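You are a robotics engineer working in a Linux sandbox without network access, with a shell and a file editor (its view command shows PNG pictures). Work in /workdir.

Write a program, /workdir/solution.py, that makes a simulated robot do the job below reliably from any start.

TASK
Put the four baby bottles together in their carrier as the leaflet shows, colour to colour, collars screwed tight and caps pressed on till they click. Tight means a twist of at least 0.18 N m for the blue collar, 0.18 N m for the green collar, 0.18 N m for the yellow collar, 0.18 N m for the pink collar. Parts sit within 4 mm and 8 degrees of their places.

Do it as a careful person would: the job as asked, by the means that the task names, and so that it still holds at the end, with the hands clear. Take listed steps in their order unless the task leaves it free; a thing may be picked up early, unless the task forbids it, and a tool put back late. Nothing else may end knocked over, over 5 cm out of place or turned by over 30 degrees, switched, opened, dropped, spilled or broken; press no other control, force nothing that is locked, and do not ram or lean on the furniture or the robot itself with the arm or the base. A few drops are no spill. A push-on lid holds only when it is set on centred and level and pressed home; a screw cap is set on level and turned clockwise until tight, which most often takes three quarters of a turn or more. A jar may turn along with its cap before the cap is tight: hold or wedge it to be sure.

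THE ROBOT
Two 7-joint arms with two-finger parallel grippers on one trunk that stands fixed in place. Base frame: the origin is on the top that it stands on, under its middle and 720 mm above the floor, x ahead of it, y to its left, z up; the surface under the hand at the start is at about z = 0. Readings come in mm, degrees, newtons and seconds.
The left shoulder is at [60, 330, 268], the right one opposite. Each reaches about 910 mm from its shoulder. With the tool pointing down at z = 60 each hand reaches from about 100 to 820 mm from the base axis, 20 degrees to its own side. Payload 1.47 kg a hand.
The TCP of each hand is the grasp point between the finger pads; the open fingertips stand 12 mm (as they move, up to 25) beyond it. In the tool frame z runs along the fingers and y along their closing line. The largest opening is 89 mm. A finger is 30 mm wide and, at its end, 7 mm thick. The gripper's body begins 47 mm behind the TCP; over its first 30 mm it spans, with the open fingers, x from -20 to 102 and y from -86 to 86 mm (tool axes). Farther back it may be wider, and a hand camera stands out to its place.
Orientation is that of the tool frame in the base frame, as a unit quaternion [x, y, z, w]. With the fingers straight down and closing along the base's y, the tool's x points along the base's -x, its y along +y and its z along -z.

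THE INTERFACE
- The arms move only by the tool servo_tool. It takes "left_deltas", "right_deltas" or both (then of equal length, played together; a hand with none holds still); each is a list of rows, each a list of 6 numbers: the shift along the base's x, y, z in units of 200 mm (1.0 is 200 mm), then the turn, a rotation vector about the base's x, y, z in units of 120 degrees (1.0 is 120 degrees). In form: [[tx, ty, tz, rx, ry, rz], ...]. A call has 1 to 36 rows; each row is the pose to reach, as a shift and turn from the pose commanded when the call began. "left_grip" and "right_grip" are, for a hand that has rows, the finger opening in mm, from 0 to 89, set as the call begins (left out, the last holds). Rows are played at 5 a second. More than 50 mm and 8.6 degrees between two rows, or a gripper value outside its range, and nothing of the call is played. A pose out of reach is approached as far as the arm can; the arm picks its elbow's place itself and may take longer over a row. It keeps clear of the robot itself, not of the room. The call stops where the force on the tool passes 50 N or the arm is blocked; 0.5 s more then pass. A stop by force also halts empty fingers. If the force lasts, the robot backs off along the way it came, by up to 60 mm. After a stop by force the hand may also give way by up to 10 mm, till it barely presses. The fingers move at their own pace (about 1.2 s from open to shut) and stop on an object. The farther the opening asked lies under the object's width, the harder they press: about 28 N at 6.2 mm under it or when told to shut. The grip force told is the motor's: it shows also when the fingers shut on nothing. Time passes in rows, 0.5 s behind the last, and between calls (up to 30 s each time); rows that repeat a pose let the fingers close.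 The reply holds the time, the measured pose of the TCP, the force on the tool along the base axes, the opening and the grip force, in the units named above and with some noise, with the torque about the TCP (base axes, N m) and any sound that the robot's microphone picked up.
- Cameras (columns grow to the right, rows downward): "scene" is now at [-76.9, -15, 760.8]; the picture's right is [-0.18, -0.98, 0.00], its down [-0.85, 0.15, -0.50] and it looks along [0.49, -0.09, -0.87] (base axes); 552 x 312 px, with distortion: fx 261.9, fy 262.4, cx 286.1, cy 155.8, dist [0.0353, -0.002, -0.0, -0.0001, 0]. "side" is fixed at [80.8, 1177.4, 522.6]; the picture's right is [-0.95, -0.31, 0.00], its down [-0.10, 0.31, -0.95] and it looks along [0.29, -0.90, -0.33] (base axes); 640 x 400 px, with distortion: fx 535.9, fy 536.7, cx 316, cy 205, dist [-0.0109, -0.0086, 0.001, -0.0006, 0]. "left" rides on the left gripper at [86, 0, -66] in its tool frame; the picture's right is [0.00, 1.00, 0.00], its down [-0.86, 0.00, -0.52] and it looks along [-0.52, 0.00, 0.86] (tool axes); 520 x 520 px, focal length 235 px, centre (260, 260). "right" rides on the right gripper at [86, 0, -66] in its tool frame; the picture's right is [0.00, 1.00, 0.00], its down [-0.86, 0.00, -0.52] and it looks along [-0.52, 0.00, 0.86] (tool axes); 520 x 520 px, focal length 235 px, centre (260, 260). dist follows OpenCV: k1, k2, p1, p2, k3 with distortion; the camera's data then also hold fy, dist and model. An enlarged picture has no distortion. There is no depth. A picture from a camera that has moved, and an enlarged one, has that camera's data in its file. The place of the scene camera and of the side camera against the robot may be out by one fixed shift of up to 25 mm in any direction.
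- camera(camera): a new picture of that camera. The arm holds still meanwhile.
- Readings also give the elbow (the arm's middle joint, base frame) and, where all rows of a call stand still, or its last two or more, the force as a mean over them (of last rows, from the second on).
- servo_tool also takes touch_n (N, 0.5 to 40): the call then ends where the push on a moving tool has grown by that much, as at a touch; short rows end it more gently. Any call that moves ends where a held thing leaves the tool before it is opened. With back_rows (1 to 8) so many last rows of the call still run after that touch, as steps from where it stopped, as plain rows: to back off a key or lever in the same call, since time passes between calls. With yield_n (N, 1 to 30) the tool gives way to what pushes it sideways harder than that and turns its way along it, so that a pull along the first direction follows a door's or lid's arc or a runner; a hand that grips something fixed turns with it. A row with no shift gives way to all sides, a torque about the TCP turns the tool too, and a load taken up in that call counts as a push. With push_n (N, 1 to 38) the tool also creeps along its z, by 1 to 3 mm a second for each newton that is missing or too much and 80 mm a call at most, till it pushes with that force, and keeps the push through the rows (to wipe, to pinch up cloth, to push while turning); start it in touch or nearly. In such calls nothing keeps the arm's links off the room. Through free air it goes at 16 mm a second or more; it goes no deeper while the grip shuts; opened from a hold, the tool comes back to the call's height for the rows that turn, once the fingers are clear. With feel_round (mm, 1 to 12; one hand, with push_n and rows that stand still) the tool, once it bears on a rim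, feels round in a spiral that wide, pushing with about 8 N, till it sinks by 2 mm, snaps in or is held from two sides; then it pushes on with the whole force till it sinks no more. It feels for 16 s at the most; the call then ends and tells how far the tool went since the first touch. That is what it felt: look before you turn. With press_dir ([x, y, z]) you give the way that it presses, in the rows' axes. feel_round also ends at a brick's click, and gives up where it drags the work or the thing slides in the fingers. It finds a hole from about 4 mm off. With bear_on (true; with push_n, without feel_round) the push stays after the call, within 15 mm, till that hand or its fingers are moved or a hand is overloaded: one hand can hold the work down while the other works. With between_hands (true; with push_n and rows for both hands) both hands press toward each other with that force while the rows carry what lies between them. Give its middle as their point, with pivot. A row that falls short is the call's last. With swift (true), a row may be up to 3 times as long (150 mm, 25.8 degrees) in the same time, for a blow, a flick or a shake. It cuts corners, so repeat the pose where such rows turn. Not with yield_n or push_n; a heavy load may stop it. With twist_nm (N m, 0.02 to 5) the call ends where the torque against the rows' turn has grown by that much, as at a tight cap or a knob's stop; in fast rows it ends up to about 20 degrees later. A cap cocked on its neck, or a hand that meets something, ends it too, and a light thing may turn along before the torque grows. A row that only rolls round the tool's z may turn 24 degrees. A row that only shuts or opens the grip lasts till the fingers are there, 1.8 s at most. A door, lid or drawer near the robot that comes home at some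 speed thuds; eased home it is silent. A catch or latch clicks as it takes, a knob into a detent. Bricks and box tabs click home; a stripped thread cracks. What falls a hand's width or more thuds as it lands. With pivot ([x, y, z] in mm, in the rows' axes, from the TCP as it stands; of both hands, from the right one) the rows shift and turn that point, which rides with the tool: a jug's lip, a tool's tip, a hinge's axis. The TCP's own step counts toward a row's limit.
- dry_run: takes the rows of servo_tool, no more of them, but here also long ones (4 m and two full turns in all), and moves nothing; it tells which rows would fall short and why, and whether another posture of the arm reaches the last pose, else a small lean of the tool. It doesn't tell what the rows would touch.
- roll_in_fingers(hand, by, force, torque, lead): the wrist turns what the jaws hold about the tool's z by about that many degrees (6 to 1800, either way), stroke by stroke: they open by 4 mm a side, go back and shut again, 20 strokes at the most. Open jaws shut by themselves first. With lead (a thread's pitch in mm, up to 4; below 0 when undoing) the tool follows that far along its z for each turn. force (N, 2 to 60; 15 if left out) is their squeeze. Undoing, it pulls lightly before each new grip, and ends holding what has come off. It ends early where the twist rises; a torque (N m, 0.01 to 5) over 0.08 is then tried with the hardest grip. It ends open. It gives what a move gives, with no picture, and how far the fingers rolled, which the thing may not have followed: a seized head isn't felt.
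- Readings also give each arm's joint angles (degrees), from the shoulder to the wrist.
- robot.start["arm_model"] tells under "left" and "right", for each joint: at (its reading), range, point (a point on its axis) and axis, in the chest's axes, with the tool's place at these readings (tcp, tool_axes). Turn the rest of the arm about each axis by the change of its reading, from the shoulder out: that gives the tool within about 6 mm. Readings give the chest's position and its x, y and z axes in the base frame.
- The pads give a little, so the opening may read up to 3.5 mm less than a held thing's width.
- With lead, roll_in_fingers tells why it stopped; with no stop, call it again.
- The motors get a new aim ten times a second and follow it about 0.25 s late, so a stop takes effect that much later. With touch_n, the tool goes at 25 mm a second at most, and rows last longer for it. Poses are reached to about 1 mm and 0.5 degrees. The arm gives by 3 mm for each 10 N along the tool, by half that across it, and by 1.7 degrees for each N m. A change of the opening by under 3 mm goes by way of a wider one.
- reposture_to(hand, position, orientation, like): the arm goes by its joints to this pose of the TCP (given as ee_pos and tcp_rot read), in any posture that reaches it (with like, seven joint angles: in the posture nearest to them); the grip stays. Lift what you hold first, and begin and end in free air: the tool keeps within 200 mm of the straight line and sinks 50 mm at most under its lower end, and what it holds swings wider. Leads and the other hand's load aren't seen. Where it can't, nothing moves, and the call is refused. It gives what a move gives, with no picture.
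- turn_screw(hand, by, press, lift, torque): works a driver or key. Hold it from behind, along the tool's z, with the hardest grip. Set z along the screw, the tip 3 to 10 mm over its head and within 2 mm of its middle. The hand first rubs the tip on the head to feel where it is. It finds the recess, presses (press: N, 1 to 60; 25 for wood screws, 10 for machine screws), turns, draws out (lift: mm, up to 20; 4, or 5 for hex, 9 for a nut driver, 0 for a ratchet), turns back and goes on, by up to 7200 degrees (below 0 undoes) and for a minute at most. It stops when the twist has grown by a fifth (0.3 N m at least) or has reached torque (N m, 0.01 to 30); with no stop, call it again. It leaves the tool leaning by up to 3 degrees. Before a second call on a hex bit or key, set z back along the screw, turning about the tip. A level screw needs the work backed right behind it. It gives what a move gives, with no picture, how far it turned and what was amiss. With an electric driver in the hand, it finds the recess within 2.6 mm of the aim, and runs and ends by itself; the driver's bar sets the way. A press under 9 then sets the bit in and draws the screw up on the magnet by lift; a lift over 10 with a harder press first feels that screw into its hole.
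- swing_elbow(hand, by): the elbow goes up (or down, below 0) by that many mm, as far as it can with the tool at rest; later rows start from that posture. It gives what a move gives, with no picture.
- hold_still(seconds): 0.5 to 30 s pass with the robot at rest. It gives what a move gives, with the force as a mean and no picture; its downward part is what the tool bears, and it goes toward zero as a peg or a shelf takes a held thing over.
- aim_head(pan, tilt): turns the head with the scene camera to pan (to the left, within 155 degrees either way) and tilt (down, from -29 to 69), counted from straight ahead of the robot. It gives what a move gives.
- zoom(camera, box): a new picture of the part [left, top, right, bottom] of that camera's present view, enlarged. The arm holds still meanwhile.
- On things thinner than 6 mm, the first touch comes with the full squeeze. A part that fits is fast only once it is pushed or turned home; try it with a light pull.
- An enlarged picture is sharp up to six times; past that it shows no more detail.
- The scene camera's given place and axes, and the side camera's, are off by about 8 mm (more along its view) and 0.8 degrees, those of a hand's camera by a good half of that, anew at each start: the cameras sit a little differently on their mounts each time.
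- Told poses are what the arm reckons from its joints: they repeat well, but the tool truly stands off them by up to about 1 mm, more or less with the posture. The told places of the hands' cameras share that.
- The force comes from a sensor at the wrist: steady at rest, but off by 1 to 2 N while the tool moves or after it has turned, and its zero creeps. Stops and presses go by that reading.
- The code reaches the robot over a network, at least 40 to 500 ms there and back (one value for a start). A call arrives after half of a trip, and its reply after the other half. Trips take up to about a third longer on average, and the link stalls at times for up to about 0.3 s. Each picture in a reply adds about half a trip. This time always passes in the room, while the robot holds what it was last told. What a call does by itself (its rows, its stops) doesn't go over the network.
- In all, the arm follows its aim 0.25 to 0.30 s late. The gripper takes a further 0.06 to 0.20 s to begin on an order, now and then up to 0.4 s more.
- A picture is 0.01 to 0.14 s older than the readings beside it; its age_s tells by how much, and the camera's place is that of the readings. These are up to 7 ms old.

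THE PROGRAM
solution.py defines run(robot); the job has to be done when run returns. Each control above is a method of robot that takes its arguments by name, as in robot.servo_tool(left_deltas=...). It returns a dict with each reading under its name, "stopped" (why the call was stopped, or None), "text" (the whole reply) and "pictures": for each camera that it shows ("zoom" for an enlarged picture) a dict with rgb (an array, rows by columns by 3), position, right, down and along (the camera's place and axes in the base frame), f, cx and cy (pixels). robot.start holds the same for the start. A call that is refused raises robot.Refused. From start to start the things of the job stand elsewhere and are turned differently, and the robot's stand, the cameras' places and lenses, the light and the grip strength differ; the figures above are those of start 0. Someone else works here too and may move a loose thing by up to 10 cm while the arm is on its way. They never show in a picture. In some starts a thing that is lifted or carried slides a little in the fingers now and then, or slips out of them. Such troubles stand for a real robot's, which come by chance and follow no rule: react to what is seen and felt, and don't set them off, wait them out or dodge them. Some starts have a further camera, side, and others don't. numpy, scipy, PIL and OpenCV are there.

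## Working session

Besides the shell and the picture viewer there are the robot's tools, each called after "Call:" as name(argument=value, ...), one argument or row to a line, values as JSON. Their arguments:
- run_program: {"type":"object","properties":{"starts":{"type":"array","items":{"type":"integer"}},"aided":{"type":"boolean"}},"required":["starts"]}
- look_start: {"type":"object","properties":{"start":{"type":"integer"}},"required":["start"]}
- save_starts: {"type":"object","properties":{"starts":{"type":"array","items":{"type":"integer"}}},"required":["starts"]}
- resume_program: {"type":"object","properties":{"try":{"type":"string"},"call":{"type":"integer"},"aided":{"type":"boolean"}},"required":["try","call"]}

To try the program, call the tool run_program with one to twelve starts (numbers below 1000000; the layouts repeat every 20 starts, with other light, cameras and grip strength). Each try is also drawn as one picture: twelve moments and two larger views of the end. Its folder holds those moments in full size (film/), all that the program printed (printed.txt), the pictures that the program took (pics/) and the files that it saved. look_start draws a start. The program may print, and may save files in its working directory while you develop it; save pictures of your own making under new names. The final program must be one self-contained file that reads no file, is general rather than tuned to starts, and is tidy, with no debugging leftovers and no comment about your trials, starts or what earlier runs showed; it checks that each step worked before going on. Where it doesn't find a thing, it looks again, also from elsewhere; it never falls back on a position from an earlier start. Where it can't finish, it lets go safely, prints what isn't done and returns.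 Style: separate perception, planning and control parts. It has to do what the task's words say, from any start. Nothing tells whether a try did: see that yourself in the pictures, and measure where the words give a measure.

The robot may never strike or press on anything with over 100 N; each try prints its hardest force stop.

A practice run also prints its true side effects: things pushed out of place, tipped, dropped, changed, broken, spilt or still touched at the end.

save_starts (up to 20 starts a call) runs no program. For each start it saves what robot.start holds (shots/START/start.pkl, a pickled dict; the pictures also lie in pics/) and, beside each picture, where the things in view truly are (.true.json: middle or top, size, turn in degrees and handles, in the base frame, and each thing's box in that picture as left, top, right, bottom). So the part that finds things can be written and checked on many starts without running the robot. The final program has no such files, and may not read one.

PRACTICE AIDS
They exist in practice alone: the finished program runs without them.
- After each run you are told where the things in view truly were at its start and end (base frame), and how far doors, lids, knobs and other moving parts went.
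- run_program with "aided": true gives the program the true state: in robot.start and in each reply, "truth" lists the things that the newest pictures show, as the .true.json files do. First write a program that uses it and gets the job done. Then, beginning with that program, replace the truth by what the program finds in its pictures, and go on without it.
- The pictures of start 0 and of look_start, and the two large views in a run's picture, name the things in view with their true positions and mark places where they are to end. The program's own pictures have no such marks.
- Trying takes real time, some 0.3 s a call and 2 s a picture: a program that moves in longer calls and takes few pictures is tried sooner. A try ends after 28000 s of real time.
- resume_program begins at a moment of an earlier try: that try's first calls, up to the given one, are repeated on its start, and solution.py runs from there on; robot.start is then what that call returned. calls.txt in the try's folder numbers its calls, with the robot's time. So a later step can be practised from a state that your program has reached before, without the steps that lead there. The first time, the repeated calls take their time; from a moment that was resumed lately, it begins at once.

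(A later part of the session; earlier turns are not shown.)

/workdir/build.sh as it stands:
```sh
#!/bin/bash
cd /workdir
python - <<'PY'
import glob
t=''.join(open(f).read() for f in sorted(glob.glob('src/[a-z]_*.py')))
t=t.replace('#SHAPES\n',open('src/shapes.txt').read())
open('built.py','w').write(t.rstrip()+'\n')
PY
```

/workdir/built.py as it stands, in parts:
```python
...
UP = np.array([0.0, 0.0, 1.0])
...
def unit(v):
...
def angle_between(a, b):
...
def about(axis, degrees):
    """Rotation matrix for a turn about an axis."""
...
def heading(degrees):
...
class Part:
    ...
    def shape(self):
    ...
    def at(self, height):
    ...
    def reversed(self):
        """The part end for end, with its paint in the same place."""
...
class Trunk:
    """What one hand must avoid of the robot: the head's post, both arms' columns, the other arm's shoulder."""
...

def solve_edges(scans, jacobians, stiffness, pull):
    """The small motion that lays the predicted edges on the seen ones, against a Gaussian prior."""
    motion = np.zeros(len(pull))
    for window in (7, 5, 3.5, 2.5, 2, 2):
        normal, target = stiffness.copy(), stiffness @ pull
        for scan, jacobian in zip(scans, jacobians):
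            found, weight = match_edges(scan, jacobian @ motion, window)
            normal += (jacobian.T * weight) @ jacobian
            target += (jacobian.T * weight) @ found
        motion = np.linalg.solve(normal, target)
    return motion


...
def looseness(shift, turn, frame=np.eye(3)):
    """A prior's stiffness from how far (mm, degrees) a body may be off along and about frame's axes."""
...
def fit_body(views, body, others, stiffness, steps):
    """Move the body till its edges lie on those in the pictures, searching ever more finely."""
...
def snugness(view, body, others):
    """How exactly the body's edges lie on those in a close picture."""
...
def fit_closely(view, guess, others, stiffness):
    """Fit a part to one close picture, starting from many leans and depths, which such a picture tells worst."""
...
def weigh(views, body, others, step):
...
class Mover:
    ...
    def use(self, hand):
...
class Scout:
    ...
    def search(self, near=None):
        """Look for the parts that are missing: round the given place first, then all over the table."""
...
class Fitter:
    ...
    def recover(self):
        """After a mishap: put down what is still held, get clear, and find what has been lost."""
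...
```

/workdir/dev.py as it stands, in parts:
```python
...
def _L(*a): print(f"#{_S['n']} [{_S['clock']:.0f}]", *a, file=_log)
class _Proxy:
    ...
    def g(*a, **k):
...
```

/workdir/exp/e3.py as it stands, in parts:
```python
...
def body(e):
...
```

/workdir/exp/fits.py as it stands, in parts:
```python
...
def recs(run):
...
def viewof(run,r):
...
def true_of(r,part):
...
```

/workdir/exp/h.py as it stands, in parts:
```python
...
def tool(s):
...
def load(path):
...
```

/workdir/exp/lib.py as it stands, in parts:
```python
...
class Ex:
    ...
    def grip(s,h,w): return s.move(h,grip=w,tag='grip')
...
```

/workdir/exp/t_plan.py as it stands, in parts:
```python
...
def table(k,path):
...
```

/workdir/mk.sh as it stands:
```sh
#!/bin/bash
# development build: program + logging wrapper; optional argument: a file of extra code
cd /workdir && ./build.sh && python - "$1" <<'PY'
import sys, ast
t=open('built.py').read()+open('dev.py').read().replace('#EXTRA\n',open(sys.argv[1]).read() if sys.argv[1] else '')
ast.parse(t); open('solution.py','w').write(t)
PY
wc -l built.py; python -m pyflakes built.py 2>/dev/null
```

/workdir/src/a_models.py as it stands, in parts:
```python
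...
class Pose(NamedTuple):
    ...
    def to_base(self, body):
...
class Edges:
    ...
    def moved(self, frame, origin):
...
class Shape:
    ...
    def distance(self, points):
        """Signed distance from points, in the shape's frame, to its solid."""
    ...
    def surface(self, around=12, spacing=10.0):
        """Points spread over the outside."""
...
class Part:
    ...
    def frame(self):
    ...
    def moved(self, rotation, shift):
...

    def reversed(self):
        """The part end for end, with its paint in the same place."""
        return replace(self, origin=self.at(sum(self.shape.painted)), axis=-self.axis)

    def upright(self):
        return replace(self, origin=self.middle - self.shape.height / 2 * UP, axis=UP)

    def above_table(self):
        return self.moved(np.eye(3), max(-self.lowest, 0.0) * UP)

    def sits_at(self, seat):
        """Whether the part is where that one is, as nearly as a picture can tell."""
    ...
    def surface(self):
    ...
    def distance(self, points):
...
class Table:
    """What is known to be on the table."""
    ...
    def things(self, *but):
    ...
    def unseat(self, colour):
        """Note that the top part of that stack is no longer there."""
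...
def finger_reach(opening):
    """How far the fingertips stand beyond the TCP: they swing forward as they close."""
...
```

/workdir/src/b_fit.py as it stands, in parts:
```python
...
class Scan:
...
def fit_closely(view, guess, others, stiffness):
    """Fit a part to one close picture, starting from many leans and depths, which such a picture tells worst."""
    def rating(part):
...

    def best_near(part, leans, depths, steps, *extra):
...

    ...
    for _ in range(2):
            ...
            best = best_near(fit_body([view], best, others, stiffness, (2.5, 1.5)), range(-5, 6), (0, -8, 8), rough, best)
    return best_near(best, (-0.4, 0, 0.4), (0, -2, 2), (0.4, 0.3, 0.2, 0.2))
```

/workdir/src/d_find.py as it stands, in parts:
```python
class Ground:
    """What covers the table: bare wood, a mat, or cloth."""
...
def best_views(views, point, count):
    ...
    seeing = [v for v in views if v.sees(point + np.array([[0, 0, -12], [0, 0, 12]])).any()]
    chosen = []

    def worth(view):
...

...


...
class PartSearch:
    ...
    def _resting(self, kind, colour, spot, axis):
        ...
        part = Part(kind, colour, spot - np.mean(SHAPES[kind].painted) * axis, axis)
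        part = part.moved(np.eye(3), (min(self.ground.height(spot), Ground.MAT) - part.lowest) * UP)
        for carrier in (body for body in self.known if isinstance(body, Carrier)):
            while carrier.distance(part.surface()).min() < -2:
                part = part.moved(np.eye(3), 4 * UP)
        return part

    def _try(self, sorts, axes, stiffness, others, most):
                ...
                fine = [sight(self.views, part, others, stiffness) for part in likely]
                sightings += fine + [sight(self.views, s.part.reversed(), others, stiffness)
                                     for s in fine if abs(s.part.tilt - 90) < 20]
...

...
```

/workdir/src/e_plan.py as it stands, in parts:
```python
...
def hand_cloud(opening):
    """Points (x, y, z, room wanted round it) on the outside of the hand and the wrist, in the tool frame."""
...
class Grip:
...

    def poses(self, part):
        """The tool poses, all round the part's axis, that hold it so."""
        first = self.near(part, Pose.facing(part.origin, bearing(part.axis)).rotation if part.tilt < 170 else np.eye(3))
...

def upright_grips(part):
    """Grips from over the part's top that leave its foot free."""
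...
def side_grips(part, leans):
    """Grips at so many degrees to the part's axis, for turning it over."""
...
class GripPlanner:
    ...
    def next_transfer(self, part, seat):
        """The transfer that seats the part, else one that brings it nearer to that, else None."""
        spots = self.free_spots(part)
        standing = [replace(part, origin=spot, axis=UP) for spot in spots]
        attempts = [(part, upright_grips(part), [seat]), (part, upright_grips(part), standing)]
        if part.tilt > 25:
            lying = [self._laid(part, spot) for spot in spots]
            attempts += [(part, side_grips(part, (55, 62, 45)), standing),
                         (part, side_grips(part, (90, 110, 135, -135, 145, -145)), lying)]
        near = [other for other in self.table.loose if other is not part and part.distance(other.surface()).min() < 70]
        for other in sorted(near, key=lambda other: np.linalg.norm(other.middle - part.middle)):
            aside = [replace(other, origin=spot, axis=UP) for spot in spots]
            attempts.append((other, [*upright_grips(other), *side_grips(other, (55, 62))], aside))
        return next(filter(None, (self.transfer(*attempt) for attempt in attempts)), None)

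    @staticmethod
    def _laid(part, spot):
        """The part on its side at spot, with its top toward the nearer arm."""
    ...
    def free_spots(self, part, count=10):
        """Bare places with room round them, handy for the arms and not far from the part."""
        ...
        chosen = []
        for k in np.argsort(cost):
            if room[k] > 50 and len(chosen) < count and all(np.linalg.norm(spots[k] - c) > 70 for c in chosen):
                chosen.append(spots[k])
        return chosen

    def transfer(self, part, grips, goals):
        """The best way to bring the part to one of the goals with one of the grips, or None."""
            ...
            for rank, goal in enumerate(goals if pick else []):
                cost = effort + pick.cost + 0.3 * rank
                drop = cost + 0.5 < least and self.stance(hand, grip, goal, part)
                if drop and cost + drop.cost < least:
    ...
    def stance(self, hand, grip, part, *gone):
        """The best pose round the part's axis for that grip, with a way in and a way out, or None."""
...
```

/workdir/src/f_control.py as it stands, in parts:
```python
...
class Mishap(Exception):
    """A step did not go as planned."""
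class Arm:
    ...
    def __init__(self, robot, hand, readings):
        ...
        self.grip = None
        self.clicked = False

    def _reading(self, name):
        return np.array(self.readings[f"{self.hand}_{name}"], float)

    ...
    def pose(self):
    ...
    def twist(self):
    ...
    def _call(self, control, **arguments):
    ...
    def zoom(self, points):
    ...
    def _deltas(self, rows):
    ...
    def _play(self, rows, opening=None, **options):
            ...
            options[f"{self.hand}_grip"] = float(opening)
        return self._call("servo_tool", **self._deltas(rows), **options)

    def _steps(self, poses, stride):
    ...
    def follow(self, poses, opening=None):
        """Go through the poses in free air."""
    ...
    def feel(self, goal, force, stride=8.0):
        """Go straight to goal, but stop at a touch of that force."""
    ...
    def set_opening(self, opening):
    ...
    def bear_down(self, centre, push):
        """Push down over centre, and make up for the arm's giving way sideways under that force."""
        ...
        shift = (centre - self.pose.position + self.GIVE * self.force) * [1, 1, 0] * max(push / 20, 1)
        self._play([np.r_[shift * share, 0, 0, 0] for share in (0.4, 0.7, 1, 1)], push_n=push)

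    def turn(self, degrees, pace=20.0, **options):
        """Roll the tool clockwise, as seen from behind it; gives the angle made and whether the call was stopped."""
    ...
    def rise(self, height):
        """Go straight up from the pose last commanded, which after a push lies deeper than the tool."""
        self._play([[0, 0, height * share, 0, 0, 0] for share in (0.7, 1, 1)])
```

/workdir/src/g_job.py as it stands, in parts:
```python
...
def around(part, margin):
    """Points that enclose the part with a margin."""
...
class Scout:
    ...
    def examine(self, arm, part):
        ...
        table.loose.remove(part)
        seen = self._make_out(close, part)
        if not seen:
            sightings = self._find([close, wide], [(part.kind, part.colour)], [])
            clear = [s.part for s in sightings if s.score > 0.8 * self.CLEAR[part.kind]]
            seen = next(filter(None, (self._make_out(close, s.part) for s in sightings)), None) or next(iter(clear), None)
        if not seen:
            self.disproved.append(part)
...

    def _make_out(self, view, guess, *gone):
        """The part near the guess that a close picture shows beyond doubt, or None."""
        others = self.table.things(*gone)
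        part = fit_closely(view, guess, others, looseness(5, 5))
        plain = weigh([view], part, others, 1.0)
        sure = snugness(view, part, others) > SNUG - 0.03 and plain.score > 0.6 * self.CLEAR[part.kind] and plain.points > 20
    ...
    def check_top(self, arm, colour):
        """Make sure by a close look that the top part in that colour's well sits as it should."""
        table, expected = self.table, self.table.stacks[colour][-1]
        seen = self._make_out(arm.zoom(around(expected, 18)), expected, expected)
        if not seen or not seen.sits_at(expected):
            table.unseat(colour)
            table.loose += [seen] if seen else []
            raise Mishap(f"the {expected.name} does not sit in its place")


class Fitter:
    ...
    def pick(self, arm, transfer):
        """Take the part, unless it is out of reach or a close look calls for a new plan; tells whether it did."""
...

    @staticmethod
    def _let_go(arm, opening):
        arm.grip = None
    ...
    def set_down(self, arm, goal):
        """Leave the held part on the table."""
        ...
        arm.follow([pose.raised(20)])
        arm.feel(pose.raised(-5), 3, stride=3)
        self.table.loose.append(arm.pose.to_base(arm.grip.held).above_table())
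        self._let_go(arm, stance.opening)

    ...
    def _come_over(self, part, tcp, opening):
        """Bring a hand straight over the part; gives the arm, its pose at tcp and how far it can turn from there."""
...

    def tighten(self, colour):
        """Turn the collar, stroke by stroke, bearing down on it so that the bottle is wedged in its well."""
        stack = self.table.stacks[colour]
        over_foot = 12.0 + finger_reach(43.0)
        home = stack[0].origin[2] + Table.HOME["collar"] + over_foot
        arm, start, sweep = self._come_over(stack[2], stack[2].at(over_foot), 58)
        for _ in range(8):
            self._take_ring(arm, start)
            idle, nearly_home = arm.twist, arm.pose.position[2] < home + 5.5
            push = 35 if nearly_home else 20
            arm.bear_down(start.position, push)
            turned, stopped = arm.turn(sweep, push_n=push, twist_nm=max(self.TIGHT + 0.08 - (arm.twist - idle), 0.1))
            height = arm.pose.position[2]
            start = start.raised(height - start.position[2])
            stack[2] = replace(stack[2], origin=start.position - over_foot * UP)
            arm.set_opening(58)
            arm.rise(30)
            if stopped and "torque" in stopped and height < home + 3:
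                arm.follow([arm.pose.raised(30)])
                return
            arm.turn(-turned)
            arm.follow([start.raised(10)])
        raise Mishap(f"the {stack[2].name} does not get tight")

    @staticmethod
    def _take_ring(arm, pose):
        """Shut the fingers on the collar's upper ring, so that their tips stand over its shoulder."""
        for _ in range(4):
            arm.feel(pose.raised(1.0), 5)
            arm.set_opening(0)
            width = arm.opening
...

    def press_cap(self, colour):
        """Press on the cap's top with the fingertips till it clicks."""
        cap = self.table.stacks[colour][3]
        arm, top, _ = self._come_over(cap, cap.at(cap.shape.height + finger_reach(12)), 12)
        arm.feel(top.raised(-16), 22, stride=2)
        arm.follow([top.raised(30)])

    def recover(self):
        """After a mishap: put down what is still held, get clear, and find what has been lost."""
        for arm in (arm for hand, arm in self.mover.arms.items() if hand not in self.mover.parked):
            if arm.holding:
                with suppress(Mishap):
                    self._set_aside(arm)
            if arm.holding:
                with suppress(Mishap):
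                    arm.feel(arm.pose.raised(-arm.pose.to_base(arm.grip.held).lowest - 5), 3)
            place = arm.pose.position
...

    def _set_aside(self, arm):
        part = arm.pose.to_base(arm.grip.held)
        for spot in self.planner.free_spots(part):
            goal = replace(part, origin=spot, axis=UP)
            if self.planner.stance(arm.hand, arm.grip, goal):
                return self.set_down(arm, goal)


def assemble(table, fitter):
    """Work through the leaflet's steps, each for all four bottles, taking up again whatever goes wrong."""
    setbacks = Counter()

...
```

```bash
cd /workdir; cat > lg <<'EOF'
#!/usr/bin/env python
# lg RUN FROM TO [width]: a slice of a try's log
import sys,re
run,lo,hi=sys.argv[1],int(sys.argv[2]),int(sys.argv[3]); w=int(sys.argv[4]) if len(sys.argv)>4 else 190; n=0;c=0
for l in open(f'/workdir/runs/{run}/log.txt'):
    m=re.match(r'#(\d+) ',l); n=int(m[1]) if m else n
    if lo<=n<=hi and not re.match(r'#\d+ \[\d+\]   (zoom|camera)',l) and c<110:
        l=re.sub(r' q \[[^]]*\]','',l.rstrip()); l=re.sub(r'\s+',' ',l).replace("'",""); print(l[:w]); c+=1
EOF
chmod +x lg
cat > exp/r3.py <<'EOF'
from fits import *
from built import *
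import time
WAYS=[UP,-UP]+[about(heading(a),t)@UP for t,n in ((50,8),(88,12),(115,10)) for a in np.arange(n)*360/n]
def rate(v,p,o):
    e=weigh([v],p,o,1.0)
    return snugness(v,p,o)+0.15*e.score
def anyway(v,guess,o,st):
    first=fit_closely(v,guess,o,st); h=np.mean(first.shape.painted)
    turned=[fit_body([v],replace(first,origin=first.at(h)-h*a,axis=a),o,looseness(8,15),(2.5,1.5,0.8,0.5)) for a in WAYS]
    rivals=[fit_closely(v,p,o,st) for p in [first.reversed()]+sorted(turned,key=lambda p:-rate(v,p,o))[:3]]
    return first,rivals
for run in sys.argv[1:]:
  seen=set()
  for r in recs(run):
    o=r['others']
    if not o or r['pic'] in seen: continue
    seen.add(r['pic'])
    v=viewof(run,r); g=r['guess']; t=time.time()
    first,rivals=anyway(v,g,o,r['stiffness'])
    diff=[p for p in rivals if angle_between(p.axis,first.axis)>12]
    b=max(diff,key=lambda p:rate(v,p,o),default=None)
    if b and rate(v,b,o)>rate(v,first,o)-0.05:
        T=true_of(r,g)
        print(run[-7:],r['n'],g.name,'first t%.0f snug %.2f rate %.2f'%(first.tilt,snugness(v,first,o),rate(v,first,o)),'| rival t%.0f snug %.2f rate %.2f pts %d'%(b.tilt,snugness(v,b,o),rate(v,b,o),weigh([v],b,o,1.0).points),'| true',T and (T['tilt'],(b.middle-T['centre']).round(1)),'%.1fs'%(time.time()-t),flush=True)
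EOF
export OMP_NUM_THREADS=1; (timeout 550 python exp/r3.py runs/015_start{0,1,3,9} > /tmp/o1 2>&1 & timeout 550 python exp/r3.py runs/015_start{10,5} > /tmp/o2 2>&1; wait); cat /tmp/o1 /tmp/o2
```

```text
_start0 135 teat first t171 snug 0.16 rate 0.17 | rival t104 snug 0.18 rate 0.19 pts 43 | true (0, array([-66.6, -78.3,  10. ])) 6.8s
_start3 108 blue bottle first t0 snug 0.37 rate 0.44 | rival t20 snug 0.32 rate 0.45 pts 21 | true (0, array([-4.1,  6.2,  4.2])) 7.1s
_start9 102 green bottle first t0 snug 0.38 rate 0.45 | rival t26 snug 0.31 rate 0.42 pts 15 | true (0, array([-11. ,  -0.7,   0.7])) 6.3s
_start9 121 blue bottle first t89 snug 0.29 rate 0.38 | rival t91 snug 0.39 rate 0.51 pts 186 | true (90, array([ 1.1,  0.6, -0.6])) 4.7s
_start9 181 teat first t2 snug 0.15 rate 0.16 | rival t40 snug 0.16 rate 0.19 pts 58 | true (0, array([  4.9, -82.3,   3.9])) 8.4s
start10 144 teat first t32 snug 0.28 rate 0.40 | rival t85 snug 0.41 rate 0.53 pts 82 | true (85, array([0.1, 1.2, 0.6])) 3.4s
start10 148 teat first t15 snug 0.28 rate 0.35 | rival t86 snug 0.43 rate 0.55 pts 72 | true (85, array([0.4, 0.4, 0.1])) 3.3s
start10 224 teat first t88 snug 0.34 rate 0.43 | rival t113 snug 0.42 rate 0.52 pts 81 | true (112, array([-0.5, -0. ,  1.2])) 2.8s
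_start5 106 blue bottle first t0 snug 0.36 rate 0.43 | rival t36 snug 0.31 rate 0.44 pts 22 | true (0, array([-7.1, -1.4, 24.8])) 6.0s
_start5 439 pink cap first t11 snug 0.34 rate 0.47 | rival t178 snug 0.44 rate 0.56 pts 146 | true None 2.1s
_start5 443 pink cap first t13 snug 0.35 rate 0.47 | rival t178 snug 0.44 rate 0.56 pts 147 | true None 2.0s
_start5 493 pink cap first t7 snug 0.37 rate 0.49 | rival t179 snug 0.45 rate 0.56 pts 147 | true None 2.3s
_start5 497 pink cap first t5 snug 0.36 rate 0.49 | rival t179 snug 0.46 rate 0.57 pts 146 | true None 2.4s
_start5 501 pink cap first t13 snug 0.37 rate 0.49 | rival t179 snug 0.48 rate 0.60 pts 146 | true None 2.2s
_start5 505 pink cap first t5 snug 0.36 rate 0.49 | rival t179 snug 0.46 rate 0.57 pts 148 | true None 2.1s
_start5 509 pink cap first t12 snug 0.38 rate 0.50 | rival t179 snug 0.47 rate 0.59 pts 146 | true None 2.2s
_start5 513 pink cap first t7 snug 0.37 rate 0.49 | rival t179 snug 0.46 rate 0.57 pts 147 | true None 2.2s
_start5 517 pink cap first t9 snug 0.37 rate 0.49 | rival t179 snug 0.45 rate 0.57 pts 146 | true None 2.1s
_start5 564 pink cap first t15 snug 0.37 rate 0.49 | rival t179 snug 0.47 rate 0.59 pts 147 | true None 2.4s
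_start5 568 pink cap first t15 snug 0.36 rate 0.48 | rival t179 snug 0.47 rate 0.59 pts 147 | true None 2.1s
_start5 621 pink cap first t13 snug 0.38 rate 0.50 | rival t179 snug 0.48 rate 0.60 pts 146 | true None 2.1s
_start5 625 pink cap first t22 snug 0.37 rate 0.49 | rival t179 snug 0.47 rate 0.59 pts 147 | true None 2.1s
_start5 631 pink cap first t1 snug 0.42 rate 0.55 | rival t180 snug 0.47 rate 0.60 pts 135 | true None 2.0s
```

```bash
cd /workdir; python - <<'EOF'
import re
def sub(f,a,b):
    t=open(f).read(); assert t.count(a)==1,(f,a,t.count(a)); open(f,'w').write(t.replace(a,b))
A,Bf,E,F,G=['src/'+n for n in('a_models.py','b_fit.py','e_plan.py','f_control.py','g_job.py')]
sub(A,'''    def above_table(self):
        return self.moved(np.eye(3), max(-self.lowest, 0.0) * UP)
''','''    def pointing(self, axis):
        """The part with another axis, and its paint in the same place."""
        height = np.mean(self.shape.painted)
        return replace(self, origin=self.at(height) - height * axis, axis=axis)

    def raised(self, height):
        return replace(self, origin=self.origin + height * UP)

    def above_table(self):
        return self.raised(max(-self.lowest, 0.0))
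''')
sub(A,'''    def reversed(self):
        """The part end for end, with its paint in the same place."""
        return replace(self, origin=self.at(sum(self.shape.painted)), axis=-self.axis)

''','')
sub('src/d_find.py','s.part.reversed()','s.part.pointing(-s.part.axis)')
sub('src/d_find.py','part = part.moved(np.eye(3), (min(self.ground.height(spot), Ground.MAT) - part.lowest) * UP)','part = part.raised(min(self.ground.height(spot), Ground.MAT) - part.lowest)')
sub('src/d_find.py','part = part.moved(np.eye(3), 4 * UP)','part = part.raised(4)')
sub(Bf,'''    return best_near(best, (-0.4, 0, 0.4), (0, -2, 2), (0.4, 0.3, 0.2, 0.2))
''','''    return best_near(best, (-0.4, 0, 0.4), (0, -2, 2), (0.4, 0.3, 0.2, 0.2))


ALL_WAYS = [UP, -UP] + [about(heading(360 * k / count), tilt) @ UP
                        for tilt, count in ((50, 8), (88, 12), (115, 10)) for k in range(count)]


def fit_any_way(view, guess, others, stiffness):
    """Fit a part to one close picture, whichever way it points; the guess has the benefit of the doubt."""
    def promise(part):
        return snugness(view, part, others) + 0.15 * weigh([view], part, others, 1.0).score

    first = fit_closely(view, guess, others, stiffness)
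    turned = [fit_body([view], first.pointing(axis), others, looseness(8, 15), (2.5, 1.5, 0.8, 0.5)) for axis in ALL_WAYS]
    starts = [first.pointing(-first.axis), *sorted(turned, key=promise)[-3:]]
    rivals = [fit_closely(view, start, others, stiffness) for start in starts]
    return max([first, *rivals], key=lambda part: snugness(view, part, others) + 0.025 * (part is first))

''')
sub(E,'''    def poses(self, part):
''','''    def fall(self, goal):
        """How far over a standing goal the part must be let go for the hand to stay off the table."""
        cloud = hand_cloud(round(self.width))
        overhang = ((self.held.origin - cloud[:, :3]) @ self.held.axis + cloud[:, 3]).max() - goal.origin[2]
        return min(overhang + 0.5, 12.0) if goal.tilt < 1 and overhang > 0 else 0.0

    def poses(self, part):
''')
sub(E,'''                cost = effort + pick.cost + 0.3 * rank
''','''                fall = grip.fall(goal)
                cost, goal = effort + pick.cost + 0.3 * rank + fall / 4, goal.raised(fall) if fall else goal
''')
sub(E,'''        spots = self.free_spots(part)
        standing = [replace(part, origin=spot, axis=UP) for spot in spots]
        attempts = [(part, upright_grips(part), [seat]), (part, upright_grips(part), standing)]
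        if part.tilt > 25:
            lying = [self._laid(part, spot) for spot in spots]
            attempts += [(part, side_grips(part, (55, 62, 45)), standing),
                         (part, side_grips(part, (90, 110, 135, -135, 145, -145)), lying)]
        near = [other for other in self.table.loose if other is not part and part.distance(other.surface()).min() < 70]
        for other in sorted(near, key=lambda other: np.linalg.norm(other.middle - part.middle)):
            aside = [replace(other, origin=spot, axis=UP) for spot in spots]
            attempts.append((other, [*upright_grips(other), *side_grips(other, (55, 62))], aside))
        return next(filter(None, (self.transfer(*attempt) for attempt in attempts)), None)
''','''        def near(body, room):
            gaps = {other: body.distance(other.surface()).min() for other in self.table.loose if other is not part}
            return sorted((other for other, gap in gaps.items() if gap < room), key=gaps.get)

        attempts = in_turn(*map(self._clearings, near(seat, 3)), [(part, upright_grips(part), [seat])],
                           *map(self._clearings, [part, *near(part, 70)]))
        return next(filter(None, (self.transfer(*attempt) for attempt in attempts)), None)

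    def _clearings(self, part):
        """Grips and goals for taking the part to another, free place: upright if possible, else on its side."""
        spots = self.free_spots(part)
        standing = [replace(part, origin=spot, axis=UP) for spot in spots]
        yield part, upright_grips(part), standing
        yield part, side_grips(part, (55, 62, 45)), standing
        if part.tilt > 25:
            yield part, side_grips(part, (90, 110, 135, -135, 145, -145)), [self._laid(part, spot) for spot in spots]
''')
sub(E,'''        for k in np.argsort(cost):
            if room[k] > 50 and len(chosen) < count and all(np.linalg.norm(spots[k] - c) > 70 for c in chosen):
                chosen.append(spots[k])
        return chosen
''','''        for k in np.argsort(cost):
            if room[k] > 50 and len(chosen) <= count and all(np.linalg.norm(spots[k] - c) > 70 for c in chosen):
                chosen.append(spots[k])
        return chosen[1:]
''')
sub(E,"        chosen = []\n        for k in np.argsort(cost):","        chosen = [part.middle]\n        for k in np.argsort(cost):")
# control
sub(F,'''        self.clicked = False

''','''        self.clicked = False
        self.slack = np.zeros(3)

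''')
sub(F,'''        return self._call("servo_tool", **self._deltas(rows), **options)
''','''        reply = self._call("servo_tool", **self._deltas(rows), **options)
        self.slack *= not reply["stopped"]
        return reply
''')
sub(F,'''        self._play([np.r_[shift * share, 0, 0, 0] for share in (0.4, 0.7, 1, 1)], push_n=push)
''','''        self.slack = shift.copy()
        self._play([np.r_[shift * share, 0, 0, 0] for share in (0.4, 0.7, 1, 1)], push_n=push)
''')
sub(F,'''        """Go straight up from the pose last commanded, which after a push lies deeper than the tool."""
        self._play([[0, 0, height * share, 0, 0, 0] for share in (0.7, 1, 1)])''','''        """Go up from the pose last commanded, which after bearing down lies under and beside the tool."""
        self._play([np.r_[height * share * UP - self.slack, 0, 0, 0] for share in (0.7, 1, 1)])
        self.slack = np.zeros(3)''')
# job
sub(G,'''        seen = self._make_out(close, part)
        if not seen:
            sightings''','''        seen = self._make_out(close, part, fit_any_way)
        if not seen:
            sightings''')
sub(G,'''            seen = next(filter(None, (self._make_out(close, s.part) for s in sightings)), None) or next(iter(clear), None)
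''','''            seen = next(filter(None, in_turn((self._make_out(close, s.part, fit_any_way) for s in sightings), clear)), None)
''')
sub(G,'''    def _make_out(self, view, guess, *gone):
        """The part near the guess that a close picture shows beyond doubt, or None."""
        others = self.table.things(*gone)
        part = fit_closely(view, guess, others, looseness(5, 5))
''','''    def _make_out(self, view, guess, fit):
        """The part near the guess that a close picture shows beyond doubt, or None."""
        others = self.table.things(guess)
        part = fit(view, guess, others, looseness(5, 5))
''')
sub(G,'''        seen = self._make_out(arm.zoom(around(expected, 18)), expected, expected)
        if not seen or not seen.sits_at(expected):
            table.unseat(colour)
            table.loose += [seen] if seen else []
            raise Mishap(f"the {expected.name} does not sit in its place")
''','''        view = arm.zoom(around(expected, 18))
        for fit in (fit_closely, fit_any_way):
            seen = self._make_out(view, expected, fit)
            if seen and seen.sits_at(expected):
                return
        table.unseat(colour)
        table.loose += [seen] if seen else []
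        raise Mishap(f"the {expected.name} does not sit in its place")
''')
sub(G,'''        arm.feel(pose.raised(-5), 3, stride=3)
        self.table.loose.append(arm.pose.to_base(arm.grip.held).above_table())
''','''        arm.feel(pose.raised(-5 - goal.lowest), 3, stride=3)
        part = arm.pose.to_base(arm.grip.held)
        self.table.loose.append(part.raised(-part.lowest))
''')
t=open(G).read()
i,j=t.index('    def tighten(self'),t.index('    @staticmethod\n    def _take_ring')
t=t[:i]+'''    def tighten(self, colour):
        """Run the collar down, stroke by stroke; then bear on it hard, which wedges the bottle in its well, and twist."""
        stack = self.table.stacks[colour]
        over_foot = 12.0 + finger_reach(43.0)
        home = stack[0].origin[2] + Table.HOME["collar"] + over_foot
        arm, start, sweep = self._come_over(stack[2], stack[2].at(over_foot), 58)
        height, slips = np.inf, 0
        for _ in range(int(1500 / max(sweep, 100)) + 3):
            self._take_ring(arm, start)
            idle, last = arm.twist, height < home + 2.5
            push = 33 if last else 20
            arm.bear_down(start.position + min(slips, 3) * self.table.carrier.frame[:, 0], push)
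            limit = max(self.TIGHT + 0.08 - (arm.twist - idle), 0.1)
            turned, stopped = arm.turn(min(sweep, 150) if last else sweep, 12 if last else 20, push_n=push, twist_nm=limit)
            height, slips = arm.pose.position[2], slips + last
            start = start.raised(height - start.position[2])
            stack[2] = replace(stack[2], origin=start.position - over_foot * UP)
            resisted = "torque" in (stopped or "")
            if resisted and height > home + 3.5:
                turned += arm.turn(-turned, push_n=10)[0]
            arm.set_opening(58)
            arm.rise(36)
            if resisted and height < home + 2.5:
                arm.follow([arm.pose.raised(30)])
                return
            arm.turn(-turned)
            arm.follow([start.raised(10)])
        raise Mishap(f"the {stack[2].name} does not get tight")

'''+t[j:]
i,j=t.index('    def press_cap(self'),t.index('    def recover')
t=t[:i]+'''    def press_cap(self, colour):
        """Press on the cap's top with the fingertips, harder each time, till it clicks."""
        cap = self.table.stacks[colour][3]
        arm, top, _ = self._come_over(cap, cap.at(cap.shape.height + finger_reach(12)), 12)
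        arm.clicked = False
        for force in (20, 30, 38):
            arm.feel(top.raised(-20), force, stride=2)
            arm.follow([top.raised(12)])
            if arm.clicked:
                break
        arm.follow([top.raised(40)], 63)
        self.scout.check_top(arm, colour)
        if not arm.clicked:
            print(f"The {cap.name} sits level and has been pressed hard, but no click was heard.")

'''+t[j:]
i,j=t.index('    def _set_aside(self'),t.index('def assemble')
t=t[:i]+'''    def _set_aside(self, arm):
        """Leave the held part at a free place: upright if the grip allows, else as it is."""
        part = arm.pose.to_base(arm.grip.held)
        for axis, spot in product((UP, part.axis), self.planner.free_spots(part)):
            goal = replace(part, origin=spot, axis=axis).above_table()
            goal = goal.raised(arm.grip.fall(goal))
            if self.planner.stance(arm.hand, arm.grip, goal):
                return self.set_down(arm, goal)


'''+t[j:]
open(G,'w').write(t)
EOF
./mk.sh; cat exp/t_plan.py; bash exp/tp.sh 2>&1 | cut -c1-220 | tail -50
```

```text
2122 built.py
from h import *
import sys
def table(k,path):
    f=path.replace('shots.pkl','scene.pkl')
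    if os.path.exists(f): return pickle.load(open(f,'rb'))
    S,V,lens,c=calibrated(path); V=[v for v in V if v.focal<240]
    g=B.Ground(V); L=B.find_leaflet(V,g)
    W=[B.Table.sort(a,b) for a in B.KINDS for b in B.COLOURS]
    ok=lambda s: L.distance(s[None])[0]>-5 and (c.distance(s[None]*[1,1,0])[0]>0)
    F=B.PartSearch(V,g,[c],ok).find(W)
    T=B.Table(c,L,g,[f.part for f in F]); pickle.dump(T,open(f,'wb')); return T
if __name__=='__main__':
  for path in RUNS:
    k=num(path)
    if len(sys.argv)>1 and str(k) not in sys.argv[1:]: continue
    T=table(k,path); st=pickle.load(open(f'shots/{k}/start.pkl','rb')); C={h:B.Chain(st['arm_model'][h],st['chest position']) for h in B.HANDS}; P=B.GripPlanner(T,C); RP=B.RoutePlanner(T,C); t0=time.time(); out=[]
    T.loose=[B.replace(p,origin=p.origin*[1,1,0]+B.UP*(8 if p.lowest>3 else 0),axis=B.UP) if p.tilt<(15 if p.kind=='teat' else 4) else p for p in T.loose]
    pose={h:B.Pose.facing((180,560*s,350),242*s) for h,s in (('left',1),('right',-1))}
    def go(h,goal,op,held):
        q=P.chains[h].solve([pose[h]])[0][0]
        t=time.time()
        for r in RP.routes(h,pose[h],q,goal,op,held):
            pose[h]=goal; return f'{max(p.position[2] for p in r):.0f}'+("'" if time.time()-t>1.5 else '')
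        print('  NOROUTE',h,pose[h].position,pose[h].attitude,q,'->',goal.position,goal.attitude)
        pose[h]=goal; return 'NOROUTE'
    for kind in B.KINDS:
        for col in (B.COLOURS[::-1] if kind in('bottle','teat') else B.COLOURS):
          for _ in range(4):
            c=[p for p in T.loose if (p.kind,p.colour)==T.sort(kind,col)]
            if not c: out.append('MISSING'); T.stacks[col].append(T.seat(kind,col)); break
            seat=T.seat(kind,col); t=time.time(); tr=P.next_transfer(min(c,key=lambda p:np.linalg.norm(p.middle-seat.middle)),seat)
            if not tr: out.append(f'NOPLAN {col} {kind} {c[0].middle}'); T.stacks[col].append(seat); T.loose.remove(c[0]); break
            a=go(tr.hand,tr.pick.pose.backed(65),tr.pick.opening,None); T.loose.remove(tr.part); pose[tr.hand]=tr.pick.pose.raised(25)
            d=P.stance(tr.hand,tr.grip,tr.goal); b=go(tr.hand,d.pose.raised(B.LEAD_IN[tr.goal.kind]),tr.grip.width,tr.grip.held); pose[tr.hand]=d.pose.backed(65)
            lean=np.degrees(np.arctan2(tr.grip.held.axis[0],-tr.grip.held.axis[2]))
            if abs(lean)>11 or tr.pick.cost>3 or d.cost>5 or not (a+b).isdigit() or time.time()-t>3: out.append(f'[{tr.part.name} t{tr.part.tilt:.0f} {tr.hand[0]} l{lean:.0f} c{tr.pick.cost:.1f}/{d.cost:.1f} {a} {b} {time.time()-t:.0f}s'+(']' if tr.goal is seat else f' ->{tr.goal.middle.round()}]'))
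            if tr.goal is seat: T.stacks[col].append(B.replace(seat,origin=seat.origin-B.UP*6.5*(kind=='collar'))); break
            T.loose.append(tr.goal)
    print(k,f'{time.time()-t0:.0f}s',*out,flush=True)
0 23s [teat t0 l l-28 c1.1/1.7 212 181 6s] [pink collar t0 r l-28 c0.9/0.3 213 217 4s]
1 22s [blue bottle t90 l l90 c0.0/0.9 206 83 3s ->[384. 684.  26.]] [blue bottle t90 l l62 c0.7/1.6 202 98 4s ->[312. 732.  55.]] [teat t0 l l-20 c0.7/1.5 215 195 4s]
2 18s [teat t0 l l-28 c0.8/1.7 214 183 4s] [teat t0 l l-20 c0.9/1.5 209 191 3s] [blue collar t0 r l-20 c0.2/0.2 350 221 2s]
3 17s [teat t0 r l-10 c0.7/1.0 208 194 3s] [teat t0 l l-20 c0.3/1.5 235 223 2s] [blue collar t0 r l-20 c0.2/0.2 213 214 2s]
4 33s [blue bottle t88 l l90 c0.2/1.0 207 83 3s ->[528. 396.  26.]] [blue bottle t90 l l62 c0.7/1.7 200 98 6s ->[504. 468.  55.]] [teat t0 l l-28 c0.3/1.7 212 196 4s] [teat t0 l l-20 c1.1/1.5 212 181 2s] [yellow collar t
5 17s [teat t0 l l-28 c0.3/1.7 212 186 3s] [yellow cap t0 r l-28 c0.3/0.3 218 224 3s]
7 23s [yellow bottle t91 l l55 c0.6/1.8 204 115 11s ->[528. 492.  55.]]
8 24s [pink bottle t0 l l-10 c1.2/0.1 350' 181 4s] [teat t0 l l-28 c0.3/1.7 212 196 4s] [teat t0 l l-28 c0.6/1.7 209 188 2s] [blue collar t0 l l-10 c3.3/0.1 212 221 5s]
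9 42s [green bottle t45 l l62 c0.2/1.6 206 134 14s ->[528. 444.  55.]] [blue bottle t91 l l90 c0.9/1.0 207 83 3s ->[528. 420.  26.]] [blue bottle t90 l l62 c0.7/1.5 202 114 8s ->[576. 468.  55.]] [teat t0 l l-28 c1.5/1.7
10 18s [teat t0 l l-20 c0.7/1.5 213 196 4s]
11 27s [blue bottle t90 l l90 c0.1/0.9 206 83 3s ->[504. 468.  26.]] [blue bottle t90 l l62 c0.7/2.5 202 98 12s ->[480. 540.  55.]]
12 16s [pink bottle t0 l l-20 c0.8/0.2 350 174 3s] [teat t0 l l-20 c0.2/1.5 212 189 3s]
14 17s [pink collar t0 r l-28 c1.3/0.3 213 230 4s]
15 26s [green bottle t90 l l62 c0.4/2.1 211 123 12s ->[456. -84.  55.]]
17 29s [pink bottle t89 l l110 c5.0/0.5 350 114 7s ->[ 432. -108.   26.]] [pink bottle t90 l l62 c0.8/1.6 202 155 6s ->[ 528. -372.   55.]] [teat t0 l l-28 c1.8/1.7 212 181 3s] [yellow collar t0 r l-20 c0.6/0.2 209 214 2
```

```bash
cd /workdir; tail -qn1 runs/013*/printed.txt runs/014*/printed.txt runs/015*/printed.txt; free -m; ps aux --sort=-rss | head -5 | cut -c1-200; df -h /workdir | tail -1; du -sh runs
```

```text
calls 91 pics 31 clock 119 real 212 cpu 13 MB 383 cpus 2
calls 1056 pics 89 clock 1849 real 4095 cpu 60 MB 382 cpus 2
calls 662 pics 102 clock 1138 real 2065 cpu 78 MB 379 cpus 2
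calls 493 pics 98 clock 770 real 1548 cpu 68 MB 384 cpus 2
calls 469 pics 92 clock 793 real 1618 cpu 60 MB 382 cpus 2
calls 603 pics 138 clock 1103 real 1835 cpu 176 MB 382 cpus 2
calls 439 pics 87 clock 736 real 1525 cpu 54 MB 379 cpus 2
calls 633 pics 133 clock 1103 real 2213 cpu 81 MB 378 cpus 2
calls 497 pics 97 clock 928 real 1744 cpu 90 MB 373 cpus 2
               total        used        free      shared  buff/cache   available
Mem:            3984         350        3475          13         384        3633
Swap:              0           0           0
USER       PID %CPU %MEM    VSZ   RSS TTY      STAT START   TIME COMMAND
root         1  0.2  0.3  65956 13684 ?        S<Ll Dec22   0:55 /process_api --firecracker-init --addr 0.0.0.0:2024 --max-ws-buffer-size 32768 --block-local-connections --log-vsock-port 5002 --contro
agent      444  0.0  0.1   6080  5144 ?        Ss   Dec22   0:00 bash /dev/fd/3
agent     5168  0.0  0.1   7112  4232 ?        R    05:09   0:00 ps aux --sort=-rss
/dev/vda        252G  2.7G   79G   4% /
1.2G	runs
```

```bash
cd /workdir; cat > exp/e6.py <<'EOF'
def _which(robot):
    for n in range(20):
        s = _pk.load(open(f"/workdir/shots/{n}/start.pkl", "rb"))
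        if np.allclose(s["left_ee_pos"], robot.start["left_ee_pos"], atol=0.5) and np.allclose(s["right_ee_pos"], robot.start["right_ee_pos"], atol=0.5): return n
def _topple(fitter, name, tilts):
    table, P = fitter.table, fitter.planner
    part = [p for p in table.loose if p.name == name][0]
    for tilt in tilts:
        for _ in range(4):
            leans = (55, 62, 45) if part.tilt < 30 else (135, 125, -135)
            goals = []
            for spot in P.free_spots(part, 4):
                toward = unit(np.r_[Trunk.COLUMNS[int(spot[1] < 0)], 0] - spot)
                g = replace(part, origin=spot, axis=np.cos(np.radians(tilt)) * UP + np.sin(np.radians(tilt)) * toward)
                goals.append(g.raised(3 - g.lowest))
            tr = P.transfer(part, side_grips(part, leans), goals)
            _L("TOPPLE", name, tilt, bool(tr))
            if not tr: return
            arm = fitter.mover.use(tr.hand)
            try:
                ok = fitter.pick(arm, tr)
                if ok: fitter.set_down(arm, tr.goal)
            except Mishap: fitter.recover(); return
            part = min((p for p in table.loose if p.name == name), key=lambda p: np.linalg.norm(p.middle - (tr.goal if ok else part).middle))
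            if ok: break
    table.loose.remove(part)
_JOBS = {6: [("green cap", (90, 180)), ("pink collar", (90,))], 16: [("green collar", (90, 180)), ("teat", (60,)), ("yellow cap", (90,))]}
_assemble = assemble
def assemble(table, fitter):
    global _MAXCLOCK
    n = _which(fitter.mover.arms["left"].robot)
    _L("LAYOUT", n)
    if n in _JOBS:
        _MAXCLOCK = 1500
        for name, tilts in _JOBS[n]: _topple(fitter, name, tilts)
        fitter.scout.search()
    _assemble(table, fitter)
_MAXCLOCK = 1300
EOF
./mk.sh exp/e6.py; python - <<'EOF'
import pickle
for n in range(20):
    try: s=pickle.load(open(f'/workdir/shots/{n}/start.pkl','rb')); print(n,s['left_ee_pos'],end='; ')
    except Exception as e: print(n,e)
EOF
```

```text
2122 built.py
0 [378.6, 100.6, 351.9]; 1 [360.3, 154.4, 344.4]; 2 [437.0, 154.1, 270.1]; 3 [438.7, 147.5, 263.2]; 4 [390.5, 29.3, 325.8]; 5 [462.3, -7.2, 346.5]; 6 [462.8, -11.2, 327.0]; 7 [429.8, 171.7, 253.2]; 8 [430.4, 170.9, 285.0]; 9 [448.6, 114.4, 265.8]; 10 [461.8, 34.6, 229.1]; 11 [534.3, 19.6, 283.1]; 12 [368.9, 130.5, 343.8]; 13 [438.8, 299.6, 255.3]; 14 [461.4, 39.5, 229.4]; 15 [422.6, 188.0, 250.4]; 16 [380.8, 92.4, 351.1]; 17 [423.5, 185.5, 305.7]; 18 [423.7, 185.4, 300.2]; 19 [527.1, 11.0, 277.9]; 
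```

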